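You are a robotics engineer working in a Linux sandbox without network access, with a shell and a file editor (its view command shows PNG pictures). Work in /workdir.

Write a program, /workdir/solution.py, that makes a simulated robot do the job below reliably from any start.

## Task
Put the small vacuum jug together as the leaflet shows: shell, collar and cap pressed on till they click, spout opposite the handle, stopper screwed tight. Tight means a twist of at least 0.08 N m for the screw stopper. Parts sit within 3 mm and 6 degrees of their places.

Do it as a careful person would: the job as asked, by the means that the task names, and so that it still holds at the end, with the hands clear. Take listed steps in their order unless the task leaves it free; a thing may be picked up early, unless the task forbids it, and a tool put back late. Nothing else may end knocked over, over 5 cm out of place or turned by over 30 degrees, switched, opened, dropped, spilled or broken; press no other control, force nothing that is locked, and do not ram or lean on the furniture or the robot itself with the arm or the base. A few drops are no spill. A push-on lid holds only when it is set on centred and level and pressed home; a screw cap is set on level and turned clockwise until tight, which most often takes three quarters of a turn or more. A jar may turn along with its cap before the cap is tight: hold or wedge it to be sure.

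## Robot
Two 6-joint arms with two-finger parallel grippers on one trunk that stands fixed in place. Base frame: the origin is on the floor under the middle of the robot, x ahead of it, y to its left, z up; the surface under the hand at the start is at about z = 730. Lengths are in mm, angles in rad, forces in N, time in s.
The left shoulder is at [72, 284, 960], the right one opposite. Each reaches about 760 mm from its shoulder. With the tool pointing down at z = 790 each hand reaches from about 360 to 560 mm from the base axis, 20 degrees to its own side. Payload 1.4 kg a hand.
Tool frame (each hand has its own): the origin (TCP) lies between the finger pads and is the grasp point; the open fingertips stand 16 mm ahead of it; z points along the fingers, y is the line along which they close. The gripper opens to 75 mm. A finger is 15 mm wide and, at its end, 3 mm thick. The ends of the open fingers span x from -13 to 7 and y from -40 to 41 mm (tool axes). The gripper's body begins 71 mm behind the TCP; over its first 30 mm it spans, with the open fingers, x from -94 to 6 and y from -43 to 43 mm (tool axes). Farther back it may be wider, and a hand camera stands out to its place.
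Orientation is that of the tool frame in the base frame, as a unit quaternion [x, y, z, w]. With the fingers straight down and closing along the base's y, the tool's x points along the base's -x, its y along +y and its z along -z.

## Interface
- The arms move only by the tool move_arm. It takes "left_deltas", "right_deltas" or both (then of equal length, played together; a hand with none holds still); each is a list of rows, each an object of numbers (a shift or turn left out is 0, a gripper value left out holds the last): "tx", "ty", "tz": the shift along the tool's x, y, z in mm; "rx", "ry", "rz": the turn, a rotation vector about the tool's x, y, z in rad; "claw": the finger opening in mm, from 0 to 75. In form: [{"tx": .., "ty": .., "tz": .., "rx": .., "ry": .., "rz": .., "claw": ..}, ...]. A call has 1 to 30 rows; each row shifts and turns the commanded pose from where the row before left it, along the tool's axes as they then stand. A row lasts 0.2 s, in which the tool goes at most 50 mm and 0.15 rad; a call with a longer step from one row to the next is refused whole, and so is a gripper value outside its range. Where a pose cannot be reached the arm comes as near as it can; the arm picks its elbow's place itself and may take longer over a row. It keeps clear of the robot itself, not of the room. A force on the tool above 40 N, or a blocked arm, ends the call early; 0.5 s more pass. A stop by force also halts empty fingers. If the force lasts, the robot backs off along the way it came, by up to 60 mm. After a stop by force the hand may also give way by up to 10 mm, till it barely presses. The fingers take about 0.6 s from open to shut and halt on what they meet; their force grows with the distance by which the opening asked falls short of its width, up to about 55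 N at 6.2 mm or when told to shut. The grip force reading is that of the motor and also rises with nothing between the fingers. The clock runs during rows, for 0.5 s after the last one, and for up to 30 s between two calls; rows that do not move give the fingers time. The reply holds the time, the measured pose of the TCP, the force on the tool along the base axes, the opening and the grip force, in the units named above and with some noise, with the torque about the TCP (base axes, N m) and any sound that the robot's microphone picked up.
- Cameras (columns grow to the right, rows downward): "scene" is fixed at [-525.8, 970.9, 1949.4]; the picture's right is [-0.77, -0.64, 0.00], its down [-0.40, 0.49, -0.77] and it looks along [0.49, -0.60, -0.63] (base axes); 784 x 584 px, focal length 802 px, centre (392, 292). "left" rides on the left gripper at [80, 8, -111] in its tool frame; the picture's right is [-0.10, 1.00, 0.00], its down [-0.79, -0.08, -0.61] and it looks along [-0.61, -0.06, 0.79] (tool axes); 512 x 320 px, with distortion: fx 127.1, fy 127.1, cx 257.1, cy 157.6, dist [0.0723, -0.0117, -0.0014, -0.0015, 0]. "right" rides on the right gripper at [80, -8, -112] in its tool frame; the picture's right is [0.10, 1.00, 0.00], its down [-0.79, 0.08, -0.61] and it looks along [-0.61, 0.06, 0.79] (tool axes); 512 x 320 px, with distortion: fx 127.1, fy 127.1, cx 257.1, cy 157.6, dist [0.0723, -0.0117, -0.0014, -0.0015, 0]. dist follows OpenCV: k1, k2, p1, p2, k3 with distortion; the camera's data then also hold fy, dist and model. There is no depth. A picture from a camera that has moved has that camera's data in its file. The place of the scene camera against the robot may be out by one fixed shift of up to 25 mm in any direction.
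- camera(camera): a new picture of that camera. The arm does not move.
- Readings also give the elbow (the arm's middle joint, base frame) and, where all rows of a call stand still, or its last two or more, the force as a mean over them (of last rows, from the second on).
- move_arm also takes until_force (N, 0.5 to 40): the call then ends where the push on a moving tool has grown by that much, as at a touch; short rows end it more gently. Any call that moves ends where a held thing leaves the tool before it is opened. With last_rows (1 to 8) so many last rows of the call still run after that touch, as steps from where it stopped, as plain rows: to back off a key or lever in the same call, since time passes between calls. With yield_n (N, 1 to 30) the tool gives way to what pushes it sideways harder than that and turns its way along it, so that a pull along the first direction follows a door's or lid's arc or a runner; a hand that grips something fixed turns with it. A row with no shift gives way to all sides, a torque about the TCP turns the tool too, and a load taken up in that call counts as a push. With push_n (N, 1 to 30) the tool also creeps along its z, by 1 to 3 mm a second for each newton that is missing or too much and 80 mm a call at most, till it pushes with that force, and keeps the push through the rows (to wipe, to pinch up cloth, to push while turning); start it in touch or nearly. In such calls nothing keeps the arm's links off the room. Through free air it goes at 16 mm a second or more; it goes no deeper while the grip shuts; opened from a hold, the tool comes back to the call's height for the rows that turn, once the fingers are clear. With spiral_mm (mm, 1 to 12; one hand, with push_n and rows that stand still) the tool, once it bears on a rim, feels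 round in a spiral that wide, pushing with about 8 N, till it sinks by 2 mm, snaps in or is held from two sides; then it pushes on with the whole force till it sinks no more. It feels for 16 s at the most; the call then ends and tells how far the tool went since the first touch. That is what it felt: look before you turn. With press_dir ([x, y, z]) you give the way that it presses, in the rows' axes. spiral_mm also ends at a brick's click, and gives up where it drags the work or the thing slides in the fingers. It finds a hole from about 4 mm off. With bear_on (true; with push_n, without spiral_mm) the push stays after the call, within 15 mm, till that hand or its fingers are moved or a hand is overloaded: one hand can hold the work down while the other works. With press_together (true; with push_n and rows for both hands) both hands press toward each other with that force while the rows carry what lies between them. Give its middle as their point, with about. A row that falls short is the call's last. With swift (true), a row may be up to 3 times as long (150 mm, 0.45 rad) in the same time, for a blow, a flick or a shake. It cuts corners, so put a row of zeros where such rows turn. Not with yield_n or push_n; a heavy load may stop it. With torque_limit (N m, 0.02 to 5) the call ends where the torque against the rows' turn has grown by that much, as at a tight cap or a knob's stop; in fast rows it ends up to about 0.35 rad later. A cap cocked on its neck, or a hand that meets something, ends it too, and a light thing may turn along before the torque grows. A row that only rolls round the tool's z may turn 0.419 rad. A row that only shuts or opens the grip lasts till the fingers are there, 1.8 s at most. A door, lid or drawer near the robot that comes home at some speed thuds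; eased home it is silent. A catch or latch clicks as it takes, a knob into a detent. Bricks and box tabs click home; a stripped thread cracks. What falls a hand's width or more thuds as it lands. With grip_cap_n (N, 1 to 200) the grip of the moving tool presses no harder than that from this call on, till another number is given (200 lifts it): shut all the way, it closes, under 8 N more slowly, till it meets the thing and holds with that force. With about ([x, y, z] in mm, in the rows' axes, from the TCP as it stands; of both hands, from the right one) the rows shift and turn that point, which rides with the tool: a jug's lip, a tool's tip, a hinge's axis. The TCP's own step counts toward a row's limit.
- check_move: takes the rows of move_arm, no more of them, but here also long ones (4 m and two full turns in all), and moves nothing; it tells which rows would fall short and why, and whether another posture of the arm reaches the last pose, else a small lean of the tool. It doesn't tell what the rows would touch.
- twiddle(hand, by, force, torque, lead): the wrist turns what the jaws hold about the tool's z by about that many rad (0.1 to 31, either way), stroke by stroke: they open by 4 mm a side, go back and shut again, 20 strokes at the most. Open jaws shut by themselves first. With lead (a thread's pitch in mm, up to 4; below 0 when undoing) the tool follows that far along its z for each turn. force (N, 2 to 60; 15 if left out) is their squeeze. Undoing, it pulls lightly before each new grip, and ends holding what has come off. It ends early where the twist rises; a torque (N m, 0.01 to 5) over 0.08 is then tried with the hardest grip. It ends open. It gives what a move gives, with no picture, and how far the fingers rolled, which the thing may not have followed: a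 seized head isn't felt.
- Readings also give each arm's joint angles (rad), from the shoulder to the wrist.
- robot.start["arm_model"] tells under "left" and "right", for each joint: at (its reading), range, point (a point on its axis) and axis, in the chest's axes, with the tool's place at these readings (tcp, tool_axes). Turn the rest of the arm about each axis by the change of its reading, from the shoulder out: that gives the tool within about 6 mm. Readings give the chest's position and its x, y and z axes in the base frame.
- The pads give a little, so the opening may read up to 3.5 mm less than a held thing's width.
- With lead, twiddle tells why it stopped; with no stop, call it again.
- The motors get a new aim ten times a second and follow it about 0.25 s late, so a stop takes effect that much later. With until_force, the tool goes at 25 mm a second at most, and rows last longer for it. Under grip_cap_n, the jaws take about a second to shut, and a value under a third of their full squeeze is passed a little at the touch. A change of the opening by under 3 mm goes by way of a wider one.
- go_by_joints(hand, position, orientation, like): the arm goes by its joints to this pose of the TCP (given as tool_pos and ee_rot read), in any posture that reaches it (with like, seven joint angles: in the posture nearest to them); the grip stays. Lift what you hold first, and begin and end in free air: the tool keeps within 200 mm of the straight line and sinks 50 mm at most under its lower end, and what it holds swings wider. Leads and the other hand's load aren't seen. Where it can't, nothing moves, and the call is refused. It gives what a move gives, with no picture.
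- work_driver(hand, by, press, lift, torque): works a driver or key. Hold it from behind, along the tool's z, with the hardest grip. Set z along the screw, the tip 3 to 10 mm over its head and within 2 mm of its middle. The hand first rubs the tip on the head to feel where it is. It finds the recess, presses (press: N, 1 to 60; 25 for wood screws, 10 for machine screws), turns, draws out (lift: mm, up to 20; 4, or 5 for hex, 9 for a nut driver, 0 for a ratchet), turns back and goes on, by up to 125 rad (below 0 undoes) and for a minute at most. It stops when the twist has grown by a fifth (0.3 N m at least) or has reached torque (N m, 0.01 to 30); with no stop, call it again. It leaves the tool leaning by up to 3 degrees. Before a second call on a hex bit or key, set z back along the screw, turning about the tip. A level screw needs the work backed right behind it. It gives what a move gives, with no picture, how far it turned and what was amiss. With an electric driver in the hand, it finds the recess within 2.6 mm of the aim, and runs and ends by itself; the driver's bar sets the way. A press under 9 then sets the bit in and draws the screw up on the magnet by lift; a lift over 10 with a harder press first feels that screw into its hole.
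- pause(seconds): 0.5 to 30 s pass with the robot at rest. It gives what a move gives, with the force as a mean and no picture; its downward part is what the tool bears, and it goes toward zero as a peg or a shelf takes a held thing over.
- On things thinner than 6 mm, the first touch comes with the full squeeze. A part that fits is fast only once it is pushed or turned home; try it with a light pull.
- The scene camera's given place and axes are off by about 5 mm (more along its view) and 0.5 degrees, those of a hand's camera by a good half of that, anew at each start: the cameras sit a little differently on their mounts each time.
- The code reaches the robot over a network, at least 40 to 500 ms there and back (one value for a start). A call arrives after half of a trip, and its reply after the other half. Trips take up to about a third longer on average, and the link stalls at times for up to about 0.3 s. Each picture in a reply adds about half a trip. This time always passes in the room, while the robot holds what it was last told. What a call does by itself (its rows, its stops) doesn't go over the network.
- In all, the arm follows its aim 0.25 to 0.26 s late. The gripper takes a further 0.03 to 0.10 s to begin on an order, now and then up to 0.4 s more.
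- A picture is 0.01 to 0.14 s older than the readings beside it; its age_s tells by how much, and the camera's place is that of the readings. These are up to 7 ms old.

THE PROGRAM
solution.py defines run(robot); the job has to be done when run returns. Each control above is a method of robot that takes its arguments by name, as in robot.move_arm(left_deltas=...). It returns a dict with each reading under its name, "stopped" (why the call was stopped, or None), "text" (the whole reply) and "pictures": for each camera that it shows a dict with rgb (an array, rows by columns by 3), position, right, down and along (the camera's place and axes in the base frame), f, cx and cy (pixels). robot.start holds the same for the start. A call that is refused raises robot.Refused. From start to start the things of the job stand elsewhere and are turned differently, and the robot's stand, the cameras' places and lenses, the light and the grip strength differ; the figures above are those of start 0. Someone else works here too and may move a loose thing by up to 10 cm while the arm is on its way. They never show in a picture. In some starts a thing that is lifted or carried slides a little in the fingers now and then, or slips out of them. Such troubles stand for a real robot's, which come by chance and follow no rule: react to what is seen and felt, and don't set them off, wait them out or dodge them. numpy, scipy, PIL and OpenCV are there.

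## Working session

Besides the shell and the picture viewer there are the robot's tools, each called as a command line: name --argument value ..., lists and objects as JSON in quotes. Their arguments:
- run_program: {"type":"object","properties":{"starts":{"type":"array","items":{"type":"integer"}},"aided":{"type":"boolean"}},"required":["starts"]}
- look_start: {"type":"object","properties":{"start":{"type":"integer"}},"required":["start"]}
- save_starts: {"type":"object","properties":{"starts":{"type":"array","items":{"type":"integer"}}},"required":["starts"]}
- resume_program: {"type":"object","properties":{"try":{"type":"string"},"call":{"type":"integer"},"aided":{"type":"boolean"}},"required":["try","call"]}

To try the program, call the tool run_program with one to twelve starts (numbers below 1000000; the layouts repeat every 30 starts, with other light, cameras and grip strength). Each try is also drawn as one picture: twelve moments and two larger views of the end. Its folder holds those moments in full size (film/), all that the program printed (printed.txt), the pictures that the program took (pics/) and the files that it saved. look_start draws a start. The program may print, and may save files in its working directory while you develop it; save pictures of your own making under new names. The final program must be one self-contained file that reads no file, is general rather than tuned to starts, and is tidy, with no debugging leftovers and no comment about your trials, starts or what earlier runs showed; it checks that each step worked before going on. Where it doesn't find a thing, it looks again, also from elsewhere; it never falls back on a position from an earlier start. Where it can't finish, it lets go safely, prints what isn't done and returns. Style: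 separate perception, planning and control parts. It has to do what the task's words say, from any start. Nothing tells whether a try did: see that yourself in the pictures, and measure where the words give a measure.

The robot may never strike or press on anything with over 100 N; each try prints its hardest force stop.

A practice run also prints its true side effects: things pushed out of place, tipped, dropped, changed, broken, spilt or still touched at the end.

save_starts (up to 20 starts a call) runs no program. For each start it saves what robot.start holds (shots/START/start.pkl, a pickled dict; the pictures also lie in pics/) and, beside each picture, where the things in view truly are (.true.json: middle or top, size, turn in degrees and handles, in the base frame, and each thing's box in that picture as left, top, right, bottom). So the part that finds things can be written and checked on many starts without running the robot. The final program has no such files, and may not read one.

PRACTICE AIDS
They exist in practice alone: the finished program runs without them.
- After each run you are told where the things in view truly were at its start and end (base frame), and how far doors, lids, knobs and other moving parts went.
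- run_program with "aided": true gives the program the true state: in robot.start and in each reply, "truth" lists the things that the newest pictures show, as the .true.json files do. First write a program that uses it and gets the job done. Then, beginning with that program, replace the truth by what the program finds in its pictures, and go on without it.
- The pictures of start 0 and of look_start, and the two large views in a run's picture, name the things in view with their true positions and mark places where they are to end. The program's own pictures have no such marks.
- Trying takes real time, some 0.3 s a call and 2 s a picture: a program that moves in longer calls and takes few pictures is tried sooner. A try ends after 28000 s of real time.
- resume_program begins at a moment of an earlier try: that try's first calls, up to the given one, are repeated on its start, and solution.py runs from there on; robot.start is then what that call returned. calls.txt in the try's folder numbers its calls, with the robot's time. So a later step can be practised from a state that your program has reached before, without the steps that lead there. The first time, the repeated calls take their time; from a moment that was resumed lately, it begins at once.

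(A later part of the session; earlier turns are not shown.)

```bash
cd /workdir; cat src/a_model.py
```

```text
"""Assembles the small vacuum jug with two soft, uncalibrated arms.

Model:      shapes of the parts and of the robot, and the arms' kinematics.
Perception: finds the parts and fits their outlines in the pictures; one filter holds
            the parts' poses together with the errors of the arms and cameras.
Planning:   chooses grips, the place of the jug, viewpoints and free paths.
Control:    moves the arms against their friction, and grips, sets on and presses.
Job:        the leaflet's steps, each checked before the next one begins.

Lengths are in mm, angles in rad. "World" is the base frame with the table top at TABLE.
"""
import contextlib
import copy
import functools
import itertools
from typing import NamedTuple

import cv2
import numpy as np
from scipy.spatial import ConvexHull
from scipy.spatial.distance import cdist
from scipy.spatial.transform import Rotation

# ======================================================================================
# Model
# ======================================================================================

TABLE = 730.0
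HANDS = ("left", "right")
OTHER = {"left": "right", "right": "left"}
UP = np.array([0.0, 0.0, 1.0])
DEG = np.pi / 180
OPEN, SHUT = 75.0, 1.0
DICE = np.random.default_rng(0)


def unit(v):
    return v / np.maximum(np.linalg.norm(v, axis=-1, keepdims=True), 1e-9)


def wrap(angle):
    return (angle + np.pi) % (2 * np.pi) - np.pi


def skew(v):
    return np.array([[0, -v[2], v[1]], [v[2], 0, -v[0]], [-v[1], v[0], 0.0]])


def rot(vector):
    angle = np.linalg.norm(vector)
    k = skew(np.asarray(vector) / max(angle, 1e-12))
    return np.eye(3) + np.sin(angle) * k + (1 - np.cos(angle)) * k @ k


def rotvec(matrix):
    return Rotation.from_matrix(matrix).as_rotvec()


def nearest_rotation(matrix):
    u, _, v = np.linalg.svd(np.array(matrix, float))
    return u @ v


def heading(v):
    return np.arctan2(v[1], v[0])


class Pose:
    """A rigid placement: position p and rotation matrix R."""

    def __init__(self, p=(0, 0, 0), R=np.eye(3)):
        self.p, self.R = np.array(p, float), np.array(R, float)

    def __matmul__(self, other):
        return Pose(self.apply(other.p), self.R @ other.R)

    def inv(self):
        return Pose(-self.R.T @ self.p, self.R.T)

    def apply(self, points):
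        return np.asarray(points) @ self.R.T + self.p

    def local(self, points):
        return (np.asarray(points) - self.p) @ self.R

    def shifted(self, shift):
        return Pose(self.p + shift, self.R)

    @property
    def yaw(self):
        return heading(self.R[:, 0])

    @property
    def tilt(self):
        return np.arccos(np.clip(self.R[2, 2], -1, 1))

    @property
    def upright(self):
        return self.tilt < 30 * DEG


def standing(xy, yaw=0.0, height=0.0):
    """An upright pose on the table, or `height` above it."""
    return Pose([xy[0], xy[1], TABLE + height], rot(UP * yaw))


def crosses(profile, points, eye):
    """Whether the lines from the points to the eye meet the surface swept by a profile."""
    a, d = profile, np.roll(profile, -1, 0) - profile
    nr, nz = np.where(np.abs(d[:, 1]) < 1e-3, 1e-3, d[:, 1]), -d[:, 0]
    ray = unit(eye - points)
    u = nr * a[:, 0] + nz * (a[:, 1] - points[:, 2:])
    v = -nz * ray[:, 2:]
    qa = nr ** 2 * (ray[:, :2] ** 2).sum(1)[:, None] - v * v
    qb = nr ** 2 * (ray[:, :2] * points[:, :2]).sum(1)[:, None] - u * v
    qc = nr ** 2 * (points[:, :2] ** 2).sum(1)[:, None] - u * u
    disc = qb * qb - qa * qc
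    hit = np.zeros(len(points), bool)
    for sign in (-1, 1):
        t = (-qb + sign * np.sqrt(np.maximum(disc, 0))) / np.where(qa == 0, 1e-12, qa)
        r, z = (u + t * v) / nr, points[:, 2:] + t * ray[:, 2:]
        s = ((r - a[:, 0]) * d[:, 0] + (z - a[:, 1]) * d[:, 1]) / (d * d).sum(1)
        hit |= ((disc > 0) & (t > 0) & (r > 0) & (s >= 0) & (s <= 1)).any(1)
    return hit


RIM, FLANK, LUG, CREASE = 0, 50, 100, 150


class Shape:
    """A solid of revolution about z, standing on z = 0, perhaps with a lug (handle or spout) toward +x.

    The profile runs anticlockwise through corners (radius, height, edge, crease); the last two
    say how well that rim shows where it is the part's edge, and where it lies within the part.
    A lug is a bent tube through points (x, z, radius); a spout also has the corners of its beak.
    """

    def __init__(self, colour, profile, tube=(), beak=()):
        corners = np.array(profile, float)
        self.colour, self.profile, self.weights = colour, corners[:, :2], corners[:, 2:]
        self.radius, self.height = self.profile.max(0)
        self.steps = np.roll(self.profile, -1, 0) - self.profile
        self.normals = unit(np.stack([self.steps[:, 1], -self.steps[:, 0]], 1))
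        self.tube = np.array(tube, float).reshape(-1, 3)
        self.beak = np.array([(x, side * y, z) for x, y, z in beak for side in (-1, 1)], float)
        outer = self.profile[:np.argmax(self.profile[:, 1]) + 1]
        outer = outer[outer[:, 0] > 0]
        self.outer = np.vstack([[0, 0], outer, [0, self.height]])
        self.cover = np.vstack([[0, -1], outer + [1.5, 0], [0, self.height + 1]])
        self.cover[1, 1] -= 1
        self.cover[-2, 1] += 1
        self.bound = np.hypot(max([self.radius] + list(self.tube[:, 0] + self.tube[:, 2])), self.height / 2)
        self.lying = min(np.arange(82, 99) * DEG, key=lambda lean: self.depth(lean) + np.cos(lean) * self.height / 2)
        self.lug_balls = np.zeros((0, 4))
        for a, b in zip(self.tube, self.tube[1:]):
            x, z, r = np.linspace(a, b, 2 + int(np.linalg.norm(b - a) / 5)).T
            self.lug_balls = np.vstack([self.lug_balls, np.stack([x, 0 * x, z, r], 1)])

    def depth(self, lean):
        """How far the body reaches below its origin when its axis leans so far from upright."""
        return (self.profile @ [np.sin(lean), -np.cos(lean)]).max()

    def body_outline(self, eye, spacing):
        """Visible outline as seen from `eye`: points, tangents, outward directions, weights, ids."""
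        rho, toward = np.hypot(eye[0], eye[1]), heading(eye)
        found = []
        for k, (r, z) in enumerate(self.profile):
            (nr, nz), step = self.normals[k], self.steps[k]
            if self.weights[k].any():
                a = toward + np.linspace(0, 2 * np.pi, max(12, int(2 * np.pi * r / spacing)), endpoint=False)
                radial = np.stack([np.cos(a), np.sin(a), 0 * a], 1)
                out = unit(self.normals[k - 1] + self.normals[k])
                faces = [n[0] * (rho * np.cos(a - toward) - r) + n[1] * (eye[2] - z) > 0
                         for n in (self.normals[k - 1], self.normals[k])]
                edge_on = faces[0] != faces[1]
                found.append((r * radial + z * UP, np.cross(UP, radial), out[0] * radial + out[1] * UP,
                              np.where(edge_on, *self.weights[k]), np.where(edge_on, RIM, CREASE) + k))
            cosine = (nr * r + nz * (z - eye[2])) / (nr * rho) if nr > 0.2 and rho > 1 else 2
            count = int(np.linalg.norm(step) / spacing)
            if abs(cosine) < 1 and count > 2:
                along = self.profile[k] + step * ((np.arange(count) + 0.5) / count)[:, None]
                for a in toward + np.array([-1, 1]) * np.arccos(cosine):
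                    plane = np.array([[np.cos(a), np.sin(a), 0], UP])
                    found.append((along @ plane, np.tile(unit(step) @ plane, (count, 1)),
                                  np.tile(self.normals[k] @ plane, (count, 1)),
                                  np.full(count, 0.9), np.full(count, FLANK + k)))
        points, _, outward, weights, _ = columns = [np.concatenate(f) for f in zip(*found)]
        seen = ((weights > 0) & ~crosses(self.profile, points + 0.3 * outward, eye)
                & ~behind_balls(self.lug_balls + [0, 0, 0, 2], points + 25 * unit(points - eye), eye))
        return [column[seen] for column in columns]

    def lug_outline(self, eye, spacing):
        """The same for the handle or the spout, where it stands out from the body."""
        edges = []
        if len(self.beak):
            middle = self.beak.mean(0)
            across = np.linalg.svd((middle - eye)[None])[2][1:]
            ring = self.beak[ConvexHull(unit(self.beak - eye) @ across.T).vertices]
            for a, b in zip(ring, np.roll(ring, -1, 0)):
                out = unit(np.cross(b - a, a - eye))
                edges.append((a, b, out * np.sign(out @ (a - middle))))
        else:
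            spine = self.tube[:, [0, 0, 1]] * [1, 0, 1]
            for a, b, r in zip(spine, spine[1:], self.tube[:, 2]):
                out = unit(np.cross(b - a, a - eye))
                edges += [(a + side * r * out, b + side * r * out, side * out) for side in (-1, 1)]
        found = []
        for a, b, out in edges:
            count = 1 + int(np.linalg.norm(np.cross(b - a, unit(a - eye))) / spacing)
            found.append((a + (b - a) * ((np.arange(count) + 0.5) / count)[:, None], np.tile(unit(b - a), (count, 1)),
                          np.tile(out, (count, 1)), np.full(count, 0.7), np.full(count, LUG)))
        columns = [np.concatenate(f) for f in zip(*found)]
        behind = 200 if self.colour == "black" else 0
        seen = ~crosses(self.cover, columns[0] + behind * unit(columns[0] - eye), eye)
        return [column[seen] for column in columns]

    def skin(self, eye):
        """Points over the visible surface, with their normals and weights by how well the eye sees them."""
        found = []
        for corner, step, normal in zip(self.profile, self.steps, self.normals):
            rings = 1 + int(np.linalg.norm(step) / (0.25 * self.bound))
            for r, z in corner + step * ((np.arange(rings) + 0.5) / rings)[:, None]:
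                a = heading(eye) + np.linspace(0, 2 * np.pi, 4 + 2 * int(r / 4), endpoint=False)
                radial = np.stack([np.cos(a), np.sin(a), 0 * a], 1)
                found.append((r * radial + z * UP, normal[0] * radial + normal[1] * UP,
                              np.full(len(a), np.linalg.norm(step) / rings / len(a))))
        points, normals, weights = (np.concatenate(f) for f in zip(*found))
        weights = weights * (normals * unit(eye - points)).sum(1)
        seen = weights > 0
        seen[seen] = ~crosses(self.profile, (points + 0.3 * normals)[seen], eye)
        return points[seen], normals[seen], weights[seen]

    def hides(self, points, eye):
        return crosses(self.cover, points, eye) | behind_balls(self.lug_balls + [0, 0, 0, 2], points, eye)

    def distance(self, points):
        """Distance of points from the filled shape, negative inside."""
        rz = np.stack([np.hypot(points[:, 0], points[:, 1]), points[:, 2]], 1)
        a, d = self.outer[:-1], np.diff(self.outer, axis=0)
        s = np.clip(((rz[:, None] - a) * d).sum(2) / (d * d).sum(1), 0, 1)
        gap = np.linalg.norm(rz[:, None] - a - s[..., None] * d, axis=2).min(1)
        inside = rz[:, 0] < np.interp(rz[:, 1], self.outer[1:-1, 1], self.outer[1:-1, 0], 0, 0)
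        gap = np.where(inside, -gap, gap)
        if len(self.lug_balls):
            reach = np.linalg.norm(points[:, None] - self.lug_balls[:, :3], axis=2) - self.lug_balls[:, 3]
            gap = np.minimum(gap, reach.min(1))
        return gap

    def balls(self):
        """Small balls (x, y, z, radius) over the shape's outside."""
        a = np.linspace(0, 2 * np.pi, 10, endpoint=False)
        rings = [np.stack([(r - 3) * np.cos(a), (r - 3) * np.sin(a), 0 * a + np.clip(z, 3, self.height - 3),
                           0 * a + 3], 1) for r, z in self.outer[1:-1]]
        return np.vstack(rings + [self.lug_balls[::2]])


def behind_balls(balls, points, eye):
    """Whether any ball (x, y, z, radius) lies between a point and the eye."""
    if not len(balls) or not len(points):
        return np.zeros(len(points), bool)
    ray, centres = points - eye, balls[:, :3] - eye
    length = np.linalg.norm(ray, axis=1)[:, None]
    along = ray @ centres.T / length
    miss = (centres ** 2).sum(1) - along ** 2
    return ((miss < balls[:, 3] ** 2) & (along > 0) & (along < length)).any(1)


SHAPES = {
    "foot": Shape("black", [
        (0, 0, 0, 0), (54, 0, 1, 1), (54, 12, 1, 0.5), (49, 12, 0, 0), (49, 19, 0, 0), (47.6, 22.8, 0.7, 0),
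        (46, 23, 0.4, 0.7), (46, 12, 0, 0), (31, 12, 0, 0), (31, 19, 0.2, 0), (28, 19, 0.1, 0.2),
        (28, 12, 0, 0), (0, 12, 0, 0)]),
    "buffer": Shape("red", [
        (20.6, 0, 0.5, 0), (27, 0.3, 1, 0.8), (27, 15.6, 1, 0.4), (20.6, 16, 0.6, 0.8)]),
    "liner": Shape("metal", [
        (0, 0, 0, 0), (19, 0, 0.5, 0), (19, 10, 0, 0), (32, 13, 0, 0), (40, 22, 0.8, 0), (40, 90.4, 0.8, 0),
        (21.2, 118.3, 0.3, 0.2), (21, 150, 0.9, 0.4), (17.3, 150, 0.7, 0.8), (17.3, 100, 0, 0), (0, 100, 0, 0)]),
    "shell": Shape("metal", [
        (50.5, 0, 0, 0), (53.5, 0, 1, 0.7), (47.8, 96.4, 0.9, 0), (28, 131, 0, 0), (29.6, 131.5, 0.6, 0.3),
        (29.6, 133.5, 0.8, 0.4), (25.8, 134, 0, 0), (25.8, 148, 0.9, 0.5), (22.5, 148, 0.9, 0.6),
        (22.5, 130, 0.2, 0), (45, 96, 0, 0)],
        [(53, 96, 6), (80, 94, 6), (91, 84, 6), (91, 45, 6), (82, 34, 6), (56, 32, 6)]),
    "seal": Shape("white", [
        (22, 0, 0.4, 0), (25.4, 0, 0.7, 0.8), (25.5, 10, 1, 1), (17, 10, 1, 1), (17.2, 6, 0.7, 0), (22, 6, 0, 0)]),
    "collar": Shape("black", [
        (27, 0, 0, 0), (29.5, 0, 1, 0.6), (29.6, 41, 1, 0.6), (22.5, 41, 0.4, 0.6), (22.5, 29, 0, 0),
        (17.3, 29, 0.5, 0.5), (17.3, 20, 0, 0), (27, 20, 0, 0)],
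        [(29, 32, 8), (43, 38, 3)], [(27.5, 10.5, 41), (46, 3, 40.3), (29, 5, 19)]),
    "infuser": Shape("metal", [
        (0, 0, 0, 0), (15.7, 0, 0.8, 0.3), (15.8, 54, 0, 0), (20.4, 54, 0.7, 0.4), (20.5, 56, 0.7, 0.6),
        (16, 56, 0, 0), (16, 80, 0.7, 0.2), (13.3, 80, 0.9, 0.8), (13.3, 2, 0, 0), (0, 2, 0, 0)]),
    "stopper": Shape("black", [
        (0, 0, 0, 0), (21, 0, 0.7, 0.2), (21, 8, 0, 0), (27, 8, 0.9, 0.9), (27, 25.5, 0.8, 0),
        (25.8, 27, 1, 0.4), (0, 27, 0, 0)]),
    "cap": Shape("metal", [
        (27.3, 0, 0.7, 0.7), (30, 0, 0.8, 0.6), (30, 10.8, 1, 0.8), (20, 15, 0.7, 0.4), (0, 15, 0, 0),
        (0, 9.8, 0, 0), (27.3, 9.8, 0, 0.8)]),
}


def middle_of(name, pose):
    return pose.apply(UP * SHAPES[name].height / 2)


def resting(name, xy, attitude):
    """The pose in which a part with this attitude rests on the table, its middle over a place."""
    pose = Pose(R=attitude)
    return pose.shifted(np.append(xy - middle_of(name, pose)[:2], TABLE + SHAPES[name].depth(pose.tilt)))


def attitudes(name, count):
    """How a part may rest after a fall: upright, upside down, or on its side in so many directions."""
    lying = [rot(UP * 2 * np.pi * k / count) @ rot([0, SHAPES[name].lying, 0]) for k in range(count)]
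    inverted = [] if name in ("buffer", "liner", "shell") else [rot([0, np.pi, 0])]
    return [np.eye(3)] + inverted + lying


class Part(NamedTuple):
    """How a part is held and where it belongs."""

    width: float        # between the fingers
    tip: float          # height of the fingertips above its bottom
    weight: float       # N
    on: str = None      # the part that bears it
    seat: float = 0     # height of its bottom above that part's bottom
    gates: tuple = ()   # narrow places on the way down: (its own height, other part, that part's height)
    clicks: bool = False
    aside: float = 0    # how far from its axis it is held

    @property
    def heavy(self):
        """Whether it swings in the fingers by its own weight, unless it hangs upright."""
        return self.weight > 1


PARTS = {
    "foot": Part(3, 14.5, 0.6, aside=47.5),
    "buffer": Part(54, 7.5, 0.15, "foot", 12, ((0, "foot", 19),)),
    "liner": Part(42, 126, 1.5, "buffer", 4, ((0, "buffer", 16),)),
    "shell": Part(52, 138.5, 2.0, "foot", 12, ((130, "liner", 150), (0, "foot", 23)), True),
    "seal": Part(51, 2.5, 0.1, "liner", 144, ((0, "liner", 150),)),
    "collar": Part(59, 22, 0.3, "shell", 134, ((0, "seal", 10), (0, "shell", 148)), True),
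    "infuser": Part(32, 69, 0.2, "collar", -25, ((0, "collar", 29),)),
    "stopper": Part(54, 13, 0.3, "collar", 33, ((0, "infuser", 80),)),
    "cap": Part(60, 2.5, 0.2, "stopper", 17.2, ((0, "stopper", 27),), True),
}


class Kinematics:
    """Forward and inverse kinematics of one arm, from the robot's own description."""

    JOINTS = [0, 1, 3, 4, 5, 6]

    def __init__(self, model, chest):
        self.at = np.array(model["at"])[self.JOINTS]
        self.limits = np.array(model["range"])[self.JOINTS]
        self.points = np.array(model["point"])[self.JOINTS] + chest
        self.axes = unit(np.array(model["axis"])[self.JOINTS])
        self.tool = Pose(np.array(model["tcp"]) + chest, nearest_rotation(np.array(model["tool_axes"]).T))
        self.square = np.array([0, 0, 1, 1, 1, 0]) * np.pi / 2
        tool, points, axes = self.chain(self.square)
        wrist = points[5] + axes[5] * ((points[4] - points[5]) @ axes[5])
        self.base, self.wrist, self.square_turn = points[0], tool.local(wrist), tool.R
        self.signs = np.round(axes[range(6), [2, 1, 1, 1, 0, 2]])
        self.links = [complex(v[2], v[0]) for v in np.diff(np.vstack([points[:4], wrist]), axis=0)]
        straight = self.square[2] + np.angle(self.links[1] / self.links[2])
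        self.limits[2, 0] = straight + 5 * DEG

    def chain(self, q):
        """The tool's pose, and a point on each joint's axis with that axis."""
        turns = Rotation.from_rotvec(self.axes * (q - self.at)[:, None]).as_matrix()
        R, p, points, axes = np.eye(3), np.zeros(3), [], []
        for point, axis, turn in zip(self.points, self.axes, turns):
            points.append(R @ point + p)
            axes.append(R @ axis)
            R = R @ turn
            p = points[-1] - R @ point
        return Pose(p, R) @ self.tool, np.array(points), np.array(axes)

    def forward(self, q):
        return self.chain(q)[0]

    def inverse(self, tool):
        """Joint angles with the elbow up, or None out of reach; limits are not checked."""
        w = tool.apply(self.wrist) - self.base
        swing = heading(w)
        m = rot(-swing * UP) @ tool.R @ self.square_turn.T
        pitch, lean, spin = np.arctan2(m[0, 2], m[2, 2]), -np.arcsin(np.clip(m[1, 2], -1, 1)), np.arctan2(m[1, 0], m[1, 1])
        target = complex(w[2], np.hypot(w[0], w[1])) - self.links[0] - self.links[3] * np.exp(1j * pitch)
        a, b, d = abs(self.links[1]), abs(self.links[2]), abs(target)
        if not abs(a - b) < d < a + b:
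            return None
        upper = np.angle(target) - np.arccos((a * a + d * d - b * b) / (2 * a * d))
        shoulder = upper - np.angle(self.links[1])
        fore = np.angle((target - a * np.exp(1j * upper)) / self.links[2])
        return self.square + self.signs * np.array([swing, shoulder, fore - shoulder, wrap(pitch - fore), lean, spin])

    def slack(self, q):
        """How far the nearest joint is from its end."""
        return min((q - self.limits[:, 0]).min(), (self.limits[:, 1] - q).min())


def row_of_balls(a, b, count):
    return np.linspace(np.array(a, float), np.array(b, float), count)


def gripper_balls(gap):
    """Balls (x, y, z, radius) in the tool frame that fill the gripper; the fingers come first."""
    finger = np.vstack([row_of_balls((4, 2, 13, 3), (2, 5, -20, 5), 7), row_of_balls((-6, 2, 13, 3), (-28, 5, -15, 5), 7),
                        row_of_balls((-4, 8, -15, 8), (-8, 17, -58, 15), 4), row_of_balls((-36, 7, -28, 7), (-88, 8, -62, 8), 6),
                        row_of_balls((-24, 12, -35, 12), (-45, 16, -58, 14), 3)]) + [0, gap / 2, 0, 0]
    body = [(x, y, -84, 20) for x in (-12, -44, -76) for y in (-30, 0, 30)]
    return np.vstack([finger, finger * [1, -1, 1, 1], body, row_of_balls((-44, 0, -115, 34), (-44, 0, -175, 36), 3),
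                      row_of_balls((0, 0, -125, 12), (55, 0, -122, 12), 4), [(86, 0, -118, 24)]])


def link_balls(points):
    """Balls along the upper arm, the forearm and the wrist, from the points on the joints' axes."""
    ends = [np.append(points[i], r) for i, r in ((1, 50), (2, 50), (3, 42), (4, 42))]
    return np.vstack([row_of_balls(a, b, n) for a, b, n in zip(ends, ends[1:], (5, 6, 2))])


FINGER_BALLS, LINK_BALLS = 54, 13


def placed(pose, balls):
    return np.column_stack([pose.apply(balls[:, :3]), balls[:, 3]])
```

```bash
cd /workdir; cat src/e_plan.py
```

```text
# ======================================================================================
# Planning
# ======================================================================================

class Trouble(Exception):
    """A step did not work; the job looks again and tries anew."""


PINCH = np.array([-1.0, 0.0, 9.0])


def tool_turn(azimuth, pitch):
    """Fingers down and leaning by `pitch` toward `azimuth`, closing level and across it."""
    return rot(UP * azimuth) @ rot([0, -pitch, 0]) @ np.diag([-1.0, 1.0, -1.0])


def pinching(point, azimuth, pitch):
    turn = tool_turn(azimuth, pitch)
    return Pose(point - turn @ PINCH, turn)


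def reachable(world, hand, tool, slack=2.5 * DEG):
    """The joint readings for a pose, if it leaves the joints some room."""
    q = world.reading_for(hand, tool)
    return q if q is not None and world.kin[hand].slack(q) > slack else None


def ball_gap(a, b):
    return (cdist(a[:, :3], b[:, :3]) - a[:, 3:] - b[:, 3]).min() if len(a) and len(b) else np.inf


def body_gap(base, balls):
    """The gap from balls to the robot's crossbeam and to the post that bears the shoulder at `base`."""
    x, y, z = (balls[:, :3] - base * [1, 0, 1]).T
    solids = [x - 90, np.abs(y) - 423, np.abs(z + 94) - 25], [np.hypot(x, y - base[1]) - 43, z - 77]
    return min((np.linalg.norm(np.maximum(beyond, 0), axis=0) - balls[:, 3]).min() for beyond in solids)


def bulk_balls(gap):
    """The few large balls by which the robot keeps its hand off its own body."""
    fingers = [(-2, side * (gap / 2 + y), z, 27) for side in (-1, 1) for y, z in ((0, 0), (15, -50))]
    return np.array([(86, 0, -123, 35), (-60, 0, -78, 83)] + fingers)


class Room:
    """What one arm, with its load, has to keep clear of."""

    def __init__(self, world, hand, gap=None, other=True):
        self.world, self.hand = world, hand
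        self.gripper = gripper_balls(world.gaps[hand] if gap is None else gap)
        self.things = {name: world.pose(name) for name in world.parent if world.root(name) != hand}
        self.load = np.vstack([np.zeros((0, 4))] + [placed(world.relative(name, hand), SHAPES[name].balls())
                                                    for name in world.parent if world.root(name) == hand])
        self.bulk = np.vstack([self.load, bulk_balls(world.gaps[hand] if gap is None else gap)])
        self.hanging = [world.relative(name, hand).R[:, 2] for name in world.parent
                        if world.root(name) == hand and PARTS[name].heavy and world.pose(name).upright]
        self.other = world.arm_balls(OTHER[hand]) if other else np.zeros((0, 4))
        self.floor = TABLE + max([SHAPES[name].height + 15 for name in SHAPES if name not in world.parent], default=0)
        self.field = ConvexHull(np.vstack([world.known, [(-200, 700), (-200, -700), (250, 600), (250, -600), (440, 300), (440, -300)]])).equations

    def clearance(self, q, touching=None):
        """The least gap round the arm. Fingers and load may meet the table and the parts in `touching`.

        Other things may stand beyond the field of the parts, so the hand leaves it only high up.
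        A heavy part would swing in the fingers, so its lean counts like a want of room.
        """
        kin, (tool, points, _) = self.world.kin[self.hand], self.world.true_chain(self.hand, Joints(q))
        balls = np.vstack([placed(tool, np.vstack([self.load, self.gripper])), link_balls(points)])
        body = len(self.load) + FINGER_BALLS
        firm = balls if touching is None else balls[body:]
        least = min((firm[:, 2] - firm[:, 3])[:-LINK_BALLS].min() - self.floor, ball_gap(balls, self.other) - 10,
                    body_gap(kin.base, placed(kin.forward(q), self.bulk)) - 2,
                    self.inside(balls[balls[:, 2] - balls[:, 3] < TABLE + 300]),
                    *(60 - 2 * np.arccos(min(tool.R[2] @ axis, 1)) / DEG for axis in self.hanging))
        for name, pose in self.things.items():
            some, shape = firm if name in (touching or ()) else balls, SHAPES[name]
            local = pose.local(some[:, :3])
            near = np.linalg.norm(local - UP * shape.height / 2, axis=1) - some[:, 3] < shape.bound + min(least, 60)
            if near.any():
                least = min(least, (shape.distance(local[near]) - some[near, 3]).min())
        return least

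    def inside(self, balls):
        beyond = (balls[:, :2] @ self.field[:, :2].T + self.field[:, 2]).max(1)
        return np.min(75 + 0.45 * (balls[:, 2] - TABLE) - beyond - balls[:, 3], initial=np.inf)

    def raised(self, q, height):
        """The posture with the tool so much higher; it leans where the wrist's range ends."""
        kin = self.world.kin[self.hand]
        tool = kin.forward(q).shifted(UP * height)
        inward = unit((kin.base - tool.p) * [1, 1, 0])
        for shift in range(0, 200, 20):
            high = kin.inverse(tool.shifted(inward * shift))
            if high is not None and high[2] > kin.limits[2, 0] + 5 * DEG:
                return np.clip(high, kin.limits[:, 0] + 3 * DEG, kin.limits[:, 1] - 3 * DEG)
        return q

    def path(self, goal, margin=22):
        """Postures to pass on a free way from here to the goal, as low as can be; None if none is found."""
        start = self.world.joints[self.hand].q
        ends = [(q, self.clearance(q) - 1.5) for q in (start, goal)]

        def free(a, b, least):
            count = 2 + int(sweep(a, b) / 18)
            return all(self.clearance(q) >= min(least, *(gap + least * sweep(q, end) / 145 for end, gap in ends))
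                       for q in np.linspace(a, b, count)[np.argsort(np.arange(count) * 0.618 % 1)])

        def climb(q, height):
            return [self.raised(q, h) for h in np.linspace(0, height, 2 + int(height / 110))[1:]]

        rise = self.world.tool(self.hand, Joints(goal)).p[2] - self.world.tool(self.hand).p[2]
        plain = [[]] + [climb(start, h + max(rise, 0)) + climb(goal, h + max(-rise, 0))[::-1]
                        for h in (0, 25, 50, 90, 130, 180, 240, 300)]
        tries = [(vias, least) for least in (margin, 0.75 * margin) for vias in plain]
        for _ in range(120):
            a, b = (climb(q, DICE.uniform(0, 250)) for q in (start, goal))
            via = self.raised((a[-1] + b[-1]) / 2 + DICE.normal(0, [0.4, 0.4, 0.4, 0.2, 0.2, 0.2]), 0)
            tries.append((a + [via] + b[::-1], margin))
        for vias, least in tries:
            way = [start] + vias + [goal]
            if (all(self.clearance(q) > min(ends[0][1], ends[1][1], least) for q in vias)
                    and all(free(a, b, least) for a, b in zip(way, way[1:]))):
                return way[1:]
        return None


def sweep(a, b):
    """About how far the hand goes between two postures."""
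    return np.linalg.norm((a - b) * [480, 480, 350, 250, 200, 130])


def parked(world, hand):
    """A posture that is high, drawn back and turned to the arm's own side."""
    kin = world.kin[hand]
    return np.array([0.7 * np.sign(kin.base[1]) * kin.signs[0], -0.25, 1.6, 1.2, np.pi / 2, 0.0])


def survey_postures(world, hand):
    """High postures from which the hand's camera sweeps its half of the table, outside first."""
    base = world.kin[hand].base
    side, found = np.sign(base[1]), []
    for reach, swing, spin, pitch in (300, 20, 0, 25), (370, -15, -35, 10), (330, -50, 30, 30):
        point = np.append(base[:2] + reach * rot(UP * side * swing * DEG)[:2, 0], TABLE + 235)
        found.append(reachable(world, hand, pinching(point, side * (swing + spin) * DEG, pitch * DEG)))
    return [q for q in found if q is not None]


def viewpoints(world, hand, points, across=None, keep_off=np.zeros((0, 4)), distance=150, elevation=20 * DEG):
    """A few free postures from which the hand's camera sees the points from near by, the best first.

    The view is best at right angles to `across`; the arm stays away from the balls `keep_off`.
    """
    room, mount, kin = Room(world, hand), world.mount[hand], world.kin[hand]
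    room.other = np.vstack([room.other, keep_off])
    middle, count = points.mean(0), 1500
    azimuth = heading(kin.base - middle) + DICE.uniform(-2.0, 2.0, count)
    height = np.clip(elevation + DICE.normal(0, 14 * DEG, count), 2 * DEG, 70 * DEG)
    far = distance * np.exp(np.abs(DICE.normal(0, 0.5, count)))
    ways = np.stack([np.cos(azimuth) * np.cos(height), np.sin(azimuth) * np.cos(height), np.sin(height)], 1)
    costs = 2 * np.log(far / distance) + ((height - elevation) / (25 * DEG)) ** 2
    if across is not None:
        costs += 1.5 * (unit(ways[:, :2]) @ unit(across[:2])) ** 2
    best = [(np.inf, None)] * 4
    for k in np.argsort(costs):
        if costs[k] > best[-1][0]:
            break
        for _ in range(4):
            sight = unit(mount.R @ [DICE.uniform(-0.9, 0.9), DICE.uniform(-0.65, -0.25), 1])
            normal = np.cross(sight, -ways[k])
            turn = rot(ways[k] * DICE.uniform(-np.pi, np.pi)) @ rot(unit(normal) * np.arccos(-sight @ ways[k]))
            eye = middle + ways[k] * far[k]
            tool = Pose(eye - turn @ mount.p, turn)
            rough = kin.inverse(tool)
            if rough is None or kin.slack(rough) < 0 or (q := reachable(world, hand, tool, 5 * DEG)) is None:
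                continue
            cost = costs[k] + sweep(q, world.joints[hand].q) / 1500
            if cost < best[-1][0] and room.clearance(q) > 25:
                view = (tool @ mount).local(points)
                blocked = behind_balls(np.vstack([placed(tool, room.gripper[:-5]), room.other]), points, eye)
                cost += 3 * np.mean(blocked | ~world.lens[hand].shows(view, 12)) + 2 * np.mean(screened(room, middle, eye))
                best = sorted(best + [(cost, q)], key=lambda b: b[0])[:-1]
    return [q for _, q in best if q is not None]


def screened(room, point, eye):
    """Whether parts that stand apart from a point hide its surroundings from the eye."""
    points = point + 25 * np.vstack([np.eye(3), -np.eye(3)])
    mask = np.zeros(len(points), bool)
    for name, pose in room.things.items():
        if np.linalg.norm((pose.p - point)[:2]) > 30:
            mask |= SHAPES[name].hides(pose.local(points), pose.local(eye))
    return mask


PITCHES = np.array([-20, -10, 0, 10, 20, 27, 34, 40, 45, 49, 53, 59, 65]) * DEG
TURNS = np.arange(24) * 15 * DEG
RELAY_COST, MOVE_JUG_COST, SHIFT_COST = 4.0, 7.0, 16.0


class Move(NamedTuple):
    """One way to take a part from where it stands to a goal."""

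    hand: str
    azimuth: float
    pitch: float
    goal: Pose = None
    along: float = None  # where on its axis a part is pinched that does not stand upright

    def tool(self, name, pose):
        if self.along is None:
            return grasp(name, pose, self.azimuth, self.pitch)
        return pinching(pose.apply(UP * self.along), self.azimuth, self.pitch)


def pinch_height(name, pitch):
    """The height of the pinch above a part's bottom that puts the fingers' lowest corners at its `tip` height."""
    return PARTS[name].tip + max(8 * np.sin(pitch), -12 * np.sin(pitch)) + 7 * max(np.cos(pitch), 0)


def grasp(name, pose, azimuth, pitch):
    """The tool's pose for holding an upright part.

    Far parts are taken by the very ends of the fingers: the steepest pitches stand for ever shorter grips.
    """
    shift = rot(UP * azimuth) @ [-np.interp(pitch / DEG, [45, 53, 65], [0, 5, 17]), PARTS[name].aside, 0]
    pitch = min(pitch, 53 * DEG)
    return pinching(pose.apply(UP * pinch_height(name, pitch)) + shift, azimuth, pitch)


def opening(name):
    return min(OPEN, PARTS[name].width + (16 if PARTS[name].aside else 26))


def posture_cost(world, hand, q, pitch, exact):
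    """Stretched or folded arms and steep grips are less exact, which counts most on the jug."""
    if q is None:
        return np.inf
    stretch, cramp = max(0, 85 - q[2] / DEG) / 20, max(0, 12 - world.kin[hand].slack(q) / DEG) / 6
    if exact:
        near = max(0, 310 - np.linalg.norm((world.kin[hand].forward(q).p - world.kin[hand].base)[:2])) / 50
        return (pitch / (30 * DEG)) ** 2 + stretch ** 2 + 0.15 * stretch ** 4 + cramp ** 2 + near ** 2
    return 0.3 * ((pitch / (30 * DEG)) ** 2 + stretch ** 2 + cramp ** 2)


def rough_costs(world, point, exact):
    """Costs by hand and pitch of pinching at a point with the arm pointing straight at it."""
    return np.array([[posture_cost(world, hand, reachable(world, hand, pinching(
        point, heading(point - world.kin[hand].base), min(pitch, 53 * DEG))), pitch, exact) for pitch in PITCHES] for hand in HANDS])


def grip_costs(world, name, pose, exact=False, lift=25, things=None):
    """Costs by hand, pitch and azimuth (from the pose's yaw) of holding a part there and lifting it.

    `things` gives the poses of the parts round it, if these are not the present ones.
    """
    costs = np.full((len(HANDS), len(PITCHES), len(TURNS)), np.inf)
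    touching = [name] + (world.jug() if exact else [])
    for h, hand in enumerate(HANDS):
        room = Room(world, hand, opening(name), other=False)
        room.load, room.bulk, room.things = room.load[:0], room.bulk[len(room.load):], things or room.things
        if name in room.things:
            room.things[name] = pose
        for k, azimuth in enumerate(pose.yaw + TURNS):
            aside = abs(wrap(azimuth - heading(pose.p - world.kin[hand].base)))
            for p, pitch in enumerate(PITCHES if aside < 105 * DEG else ()):
                tool = grasp(name, pose, azimuth, pitch)
                q = reachable(world, hand, tool)
                if q is not None and reachable(world, hand, tool.shifted(UP * lift)) is not None:
                    gap = room.clearance(q, touching)
                    if gap > -1:
                        costs[h, p, k] = (posture_cost(world, hand, q, pitch, exact)
                                          + RELAY_COST * (exact and name == "collar" and pitch > 35 * DEG)
                                          + (aside / (60 * DEG)) ** 2 + (max(0, 22 - gap) / 9) ** 2 + 3 * max(0, 4 - gap)
                                          + sum(3 * np.exp(-(sweep(q, failed) / 100) ** 2) for failed in world.failed[hand]))
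    return costs


def joined(name, pick, place):
    """Costs of whole moves, by the part's turn against the place's yaw, hand, pitch and azimuth."""
    if name == "collar":
        pick = pick + np.where(np.abs(np.sin(TURNS)) < 0.6, 2 * np.sin(TURNS) ** 2, np.inf)
    return np.array([pick + np.roll(place, -turn, 2) for turn in range(len(TURNS))])


def by_turn(costs):
    return costs.reshape(len(TURNS), -1).min(1)


def cheapest(costs, here, place):
    turn, h, p, k = np.unravel_index(costs.argmin(), costs.shape)
    return Move(HANDS[h], here.yaw + TURNS[k], PITCHES[p], place @ Pose(R=rot(UP * TURNS[turn])))


def seat_of(world, name):
    """Where a part belongs, upright and turned like the part that bears it or, the collar, against it."""
    below = world.pose(PARTS[name].on)
    return Pose(below.apply(UP * PARTS[name].seat), rot(UP * (below.yaw + np.pi * (name == "collar"))))


def headroom(world, name):
    """How far above its seat a part is clear of the jug."""
    return max(world.pose(n).p[2] + SHAPES[n].height for n in world.jug()) - seat_of(world, name).p[2]


def standing_gap(world, name, pose):
    """The gap from a part at a pose to the loose parts round it."""
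    balls = placed(pose, SHAPES[name].balls())
    others = [n for n in world.parent if n != name and world.root(n) is None and (n not in world.jug() or pose.p[2] < TABLE + 5)]
    return min([(SHAPES[n].distance(world.pose(n).local(balls[:, :3])) - balls[:, 3]).min() for n in others], default=np.inf)


def free_spots(world, name):
    """Places between the parts, so surely on the table, with room for this part; and how crowded each is."""
    hull = ConvexHull(world.known, qhull_options="QJ").equations
    low, high = world.known.min(0), world.known.max(0)
    spots = np.mgrid[low[0]:high[0]:25, low[1]:high[1]:25].reshape(2, -1).T
    spots = spots[(spots @ hull[:, :2].T + hull[:, 2]).max(1) < 5]
    gaps = np.full(len(spots), np.inf)
    for other in world.parent:
        if other != name and world.root(other) is None:
            balls = placed(world.pose(other), SHAPES[other].balls())
            gaps = np.minimum(gaps, (cdist(spots, balls[:, :2]) - balls[:, 3]).min(1) - SHAPES[name].radius)
    return [(spot, (max(0, 60 - gap) / 20) ** 2) for spot, gap in zip(spots, gaps) if gap > 18]


def later_grips(world, site):
    """For each part that waits near the site, the costs of the grips that the jug's body would leave."""
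    waiting = list(PARTS)[list(PARTS).index("shell") + 1:]
    for k, name in enumerate(waiting):
        things, away = {n: world.pose(n) for n in waiting[k:]}, site - world.pose(name).p[:2]
        if np.linalg.norm(away) < 230:
            things.setdefault("collar", standing(site, heading(away), PARTS["shell"].seat + PARTS["collar"].seat))
            things["shell"] = standing(site, heading(away), PARTS["shell"].seat)
            yield name, grip_costs(world, name, things[name], things=things)


def plan_site(world):
    """The move of the foot to a better place for the jug, or None if it stands well enough."""
    picks = [rough_costs(world, world.pose(n).p + UP * (PARTS[n].tip + 10), False) for n in world.parent if n != "foot"]

    def cost(xy):
        place = rough_costs(world, np.append(xy, TABLE + 205), True)
        farthest = max(np.linalg.norm(xy - world.kin[hand].base[:2]) for hand in HANDS)
        return (sum(min((pick + place).min(), min(pick.min(), 20) + place.min() + RELAY_COST) for pick in picks)
                + (max(0, farthest - 620) / 30) ** 2)

    def hindrance(xy):
        return sum(2 * np.clip(costs.min() - 4, 0, 20) for _, costs in later_grips(world, xy))

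    here = world.pose("foot")
    best, pick = (cost(here.p[:2]) + hindrance(here.p[:2]) - MOVE_JUG_COST, None), grip_costs(world, "foot", here)
    spots = sorted(((cost(spot) + 2 * crowding, spot) for spot, crowding in free_spots(world, "foot")), key=lambda s: s[0])
    for total, spot in spots[:25]:
        if total < best[0] - 1:
            costs = joined("foot", pick, grip_costs(world, "foot", standing(spot)))
            if np.isfinite(costs.min()):
                best = min(best, (total + hindrance(spot), cheapest(costs, here, standing(spot))), key=lambda b: b[0])
    return best[1]


def handle_costs(world, seat):
    """What each yaw of the shell's handle adds to the grips of the parts that wait round the jug."""
    poses = [seat @ Pose(R=rot(UP * turn)) for turn in TURNS]
    total = (np.maximum(0, 40 - np.array([standing_gap(world, "shell", pose) for pose in poses])) / 10) ** 2
    handles = [placed(pose, SHAPES["shell"].lug_balls) for pose in poses]
    for name, costs in later_grips(world, seat.p[:2]):
        pose, options = world.pose(name), []
        for h, p, k in zip(*np.unravel_index(np.argsort(costs, None)[:60], costs.shape)):
            gripper = placed(grasp(name, pose, pose.yaw + TURNS[k], PITCHES[p]), gripper_balls(opening(name)))
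            options.append([costs[h, p, k] + (max(0, 22 - ball_gap(gripper, handle)) / 6) ** 2 for handle in handles])
        total += np.minimum(np.min(options, 0), 40) - min(costs.min(), 40)
    return total


def turn_costs(world, name, seat):
    """What each yaw of a part on its seat costs: the shell's handle settles where the spout must point."""
    if name == "collar":
        return np.where(TURNS == 0, 0, np.inf)
    if name != "shell":
        return np.zeros(len(TURNS))
    pick = grip_costs(world, "collar", world.pose("collar"))
    place = grip_costs(world, "collar", seat.shifted(UP * PARTS["collar"].seat), True)
    collar = np.minimum(by_turn(joined("collar", pick, place)), min(pick.min(), 20) + place.min() + RELAY_COST)
    return np.roll(collar, len(TURNS) // 2) + handle_costs(world, seat)


def plan_move(world, name):
    """The next move of a part: to its seat, or to a place on the table from which that is easier.

    Gives the move and whether it ends on the seat.
    """
    here, seat = world.pose(name), seat_of(world, name)
    pick, place = grip_costs(world, name, here), grip_costs(world, name, seat, True, headroom(world, name) + 14)
    turned = turn_costs(world, name, seat)
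    direct = joined(name, pick, place) + turned[:, None, None, None]
    best = direct.min(), cheapest(direct, here, seat), True
    if best[0] > pick.min() + place.min() + turned.min() + RELAY_COST:
        spots = []
        for spot, crowding in free_spots(world, name):
            put = rough_costs(world, np.append(spot, TABLE + PARTS[name].tip + 10), False)
            spots.append(((pick.min(2) + put).min() + (put + place.min(2)).min() + crowding, spot))
        for _, spot in sorted(spots, key=lambda s: s[0])[:6]:
            put = grip_costs(world, name, standing(spot))
            onward = [(by_turn(joined(name, np.roll(put, -turn, 2), place)) + turned).min()
                      + (np.inf if standing_gap(world, name, standing(spot, TURNS[turn])) < 15 else 0)
                      for turn in range(len(TURNS))]
            costs = joined(name, pick, put) + np.array(onward)[:, None, None, None] + RELAY_COST / 2
            best = min(best, (costs.min(), cheapest(costs, here, standing(spot)), False), key=lambda b: b[0])
    if not np.isfinite(best[0]):
        raise Trouble("no arm can bring the %s to its place" % name)
    return best[1:]


def plan_regrip(world, name, pose):
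    """How to grip a part at a pose on the jug, so that it can be set right on its seat."""
    pose, seat = Pose(pose.p, rot(UP * pose.yaw)), seat_of(world, name)
    goal = seat if name == "collar" else Pose(seat.p, pose.R)
    costs = joined(name, grip_costs(world, name, pose, True), grip_costs(world, name, goal, True))[:1]
    if not np.isfinite(costs.min()):
        raise Trouble("no arm can grip the %s on the jug" % name)
    return cheapest(costs, pose, goal)


def pitch_against(axis):
    """The hand's pitch against a part whose axis is given in the tool's frame."""
    return np.arctan2(-axis[0], -axis[2])


def laid(name, hold, lean, spot, azimuth):
    """Where a held part rests on a spot with its axis at this lean, and the hand over it points toward the azimuth."""
    pitch = min((wrap(pitch_against(hold.R[2]) + side * lean) for side in (-1, 1)), key=abs)
    rough = Pose(R=tool_turn(azimuth, pitch) @ hold.R.T)
    return resting(name, spot, rot(unit(np.cross(UP, rough.R[:, 2])) * (lean - rough.tilt)) @ rough.R)


def table_gap(tool):
    """The gap from the table to the gripper behind the fingertips."""
    balls = gripper_balls(OPEN)
    balls = placed(tool, balls[balls[:, 2] < -25])
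    return (balls[:, 2] - balls[:, 3]).min() - TABLE


def table_grip(world, room, name, tool):
    """The cost of a hand's pose at a part on the table. The table itself is left to table_gap."""
    q, lifted = reachable(world, room.hand, tool, 4 * DEG), reachable(world, room.hand, tool.shifted(UP * 25))
    if q is None or lifted is None or (gap := min(room.clearance(q, [name]), room.clearance(lifted, [name]))) < 2:
        return np.inf
    return (posture_cost(world, room.hand, q, 0, False) + sweep(q, world.joints[room.hand].q) / 1000 + (max(0, 22 - gap) / 9) ** 2
            + sum(2 * np.exp(-(sweep(q, failed) / 100) ** 2) for failed in world.failed[room.hand]))


def room_round(world, hand, name):
    """The room for an open hand at a part on the table."""
    room = Room(world, hand, opening(name), other=False)
    room.load, room.bulk, room.floor = room.load[:0], room.bulk[len(room.load):], room.floor - 30
    return room


def turning_grip(world, name, pose):
    """The best (cost, Move) for a fallen part: a grip that allows a quarter turn toward upright, or else any grip."""
    shape, best, inverted = SHAPES[name], (np.inf, None), pose.tilt > 135 * DEG
    azimuths = TURNS if inverted else heading(pose.R[:, 2]) + np.array([0, np.pi])
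    rooms, fingers = [room_round(world, hand, name) for hand in HANDS], gripper_balls(PARTS[name].width)[:FINGER_BALLS]
    for room, azimuth, pitch in itertools.product(rooms, azimuths, np.arange(-50, 56, 3) * DEG):
        along = (shape.height - pinch_height(name, pitch) if inverted
                 else pinch_height(name, pitch_against(pose.R[:, 2] @ tool_turn(azimuth, pitch))))
        move, room.things[name] = Move(room.hand, azimuth, pitch, along=along), pose
        tool = move.tool(name, pose)
        hold = pose.inv() @ tool
        turned = laid(name, hold, shape.lying * inverted, np.zeros(2), 0)
        gap = min(table_gap(tool), table_gap(turned @ hold))
        if PARTS[name].heavy:
            cost = ((pitch - 10 * DEG) / (25 * DEG)) ** 2 + 10 * (reachable(world, room.hand, tool.shifted(UP * 100)) is None)
        elif gap > 2 and not (inverted and len(shape.tube) and turned.R[2, 0] < 0.85):  # a spout has to come on top
            cost = 3 * (max(0, 30 - gap) / 20) ** 3
        else:
            cost = SHIFT_COST + (pitch / (30 * DEG)) ** 2
        if cost < best[0] and table_gap(tool) > 2 and (shape.distance(hold.apply(fingers[:, :3])) - fingers[:, 3]).min() > -2.5:
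            best = min(best, (cost + table_grip(world, room, name, tool), move), key=lambda b: b[0])
    return best


def plan_set_aside(world, name, hand):
    """A free place near by where the hand can stand the part that it holds; a fallen one, as upright as can be."""
    here, hold, base = world.pose(name), world.relative(hand, name), world.kin[hand].base[:2]
    room, spots = room_round(world, hand, name), free_spots(world, name)
    spots = sorted(((crowding + np.linalg.norm(spot - here.p[:2]) / 150, spot) for spot, crowding in spots), key=lambda s: s[0])
    for lean in (0, SHAPES[name].lying, np.pi) if name in world.fallen else (0,):
        options = []
        for aside in np.arange(-120, 121, 20) * DEG:
            found = [(np.inf, None)] * 2
            for cost, spot in spots:
                goal = laid(name, hold, lean, spot, heading(spot - base) + aside)
                if cost > found[-1][0] or table_gap(goal @ hold) < -1:
                    break
                if np.isfinite(cost := cost + table_grip(world, room, name, goal @ hold)) and standing_gap(world, name, goal) > 12:
                    found = sorted(found + [(cost, goal)], key=lambda f: f[0])[:-1]
            options += [(cost + (lean and min(turning_grip(world, name, goal)[0], 100)), goal) for cost, goal in found if goal]
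        if options:
            return min(options, key=lambda o: o[0])[1]
    raise Trouble("there is no place to put the %s down" % name)


def stopper_grasp(world, azimuth, pitch, height=0.0):
    return grasp("stopper", seat_of(world, "stopper").shifted(UP * height), azimuth, pitch)


def plan_strokes(world):
    """The hand, the pitch and a wide clockwise run of azimuths with which the stopper can be turned."""
    seat, best = seat_of(world, "stopper"), (np.inf, None)
    for hand, pitch in itertools.product(HANDS, PITCHES):
        room = Room(world, hand, opening("stopper"), other=False)
        azimuths = heading(seat.p - world.kin[hand].base) + np.arange(80, -81, -10) * DEG
        costs, lifts = np.full(len(azimuths), np.inf), np.zeros(len(azimuths))
        for k, tool in enumerate(stopper_grasp(world, azimuth, pitch) for azimuth in azimuths):
            q = reachable(world, hand, tool, 4 * DEG)
            if q is not None and reachable(world, hand, tool.shifted(UP * 12)) is not None and room.clearance(q, world.jug()) > 8:
                costs[k] = posture_cost(world, hand, q, pitch, True)
                lifts[k] = np.inf if reachable(world, hand, tool.shifted(UP * 34)) is None else 0
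        for first, end in itertools.combinations(range(len(azimuths) + 1), 2):
            if end - first > 3:
                cost = (costs[first:end].mean() + costs[first:end].max()) / 2 + 60 / (end - first) + lifts[(first + end) // 2]
                best = min(best, (cost, (hand, pitch, azimuths[first:end])), key=lambda b: b[0])
    if best[1] is None:
        raise Trouble("no arm can turn the stopper")
    return best[1]
```

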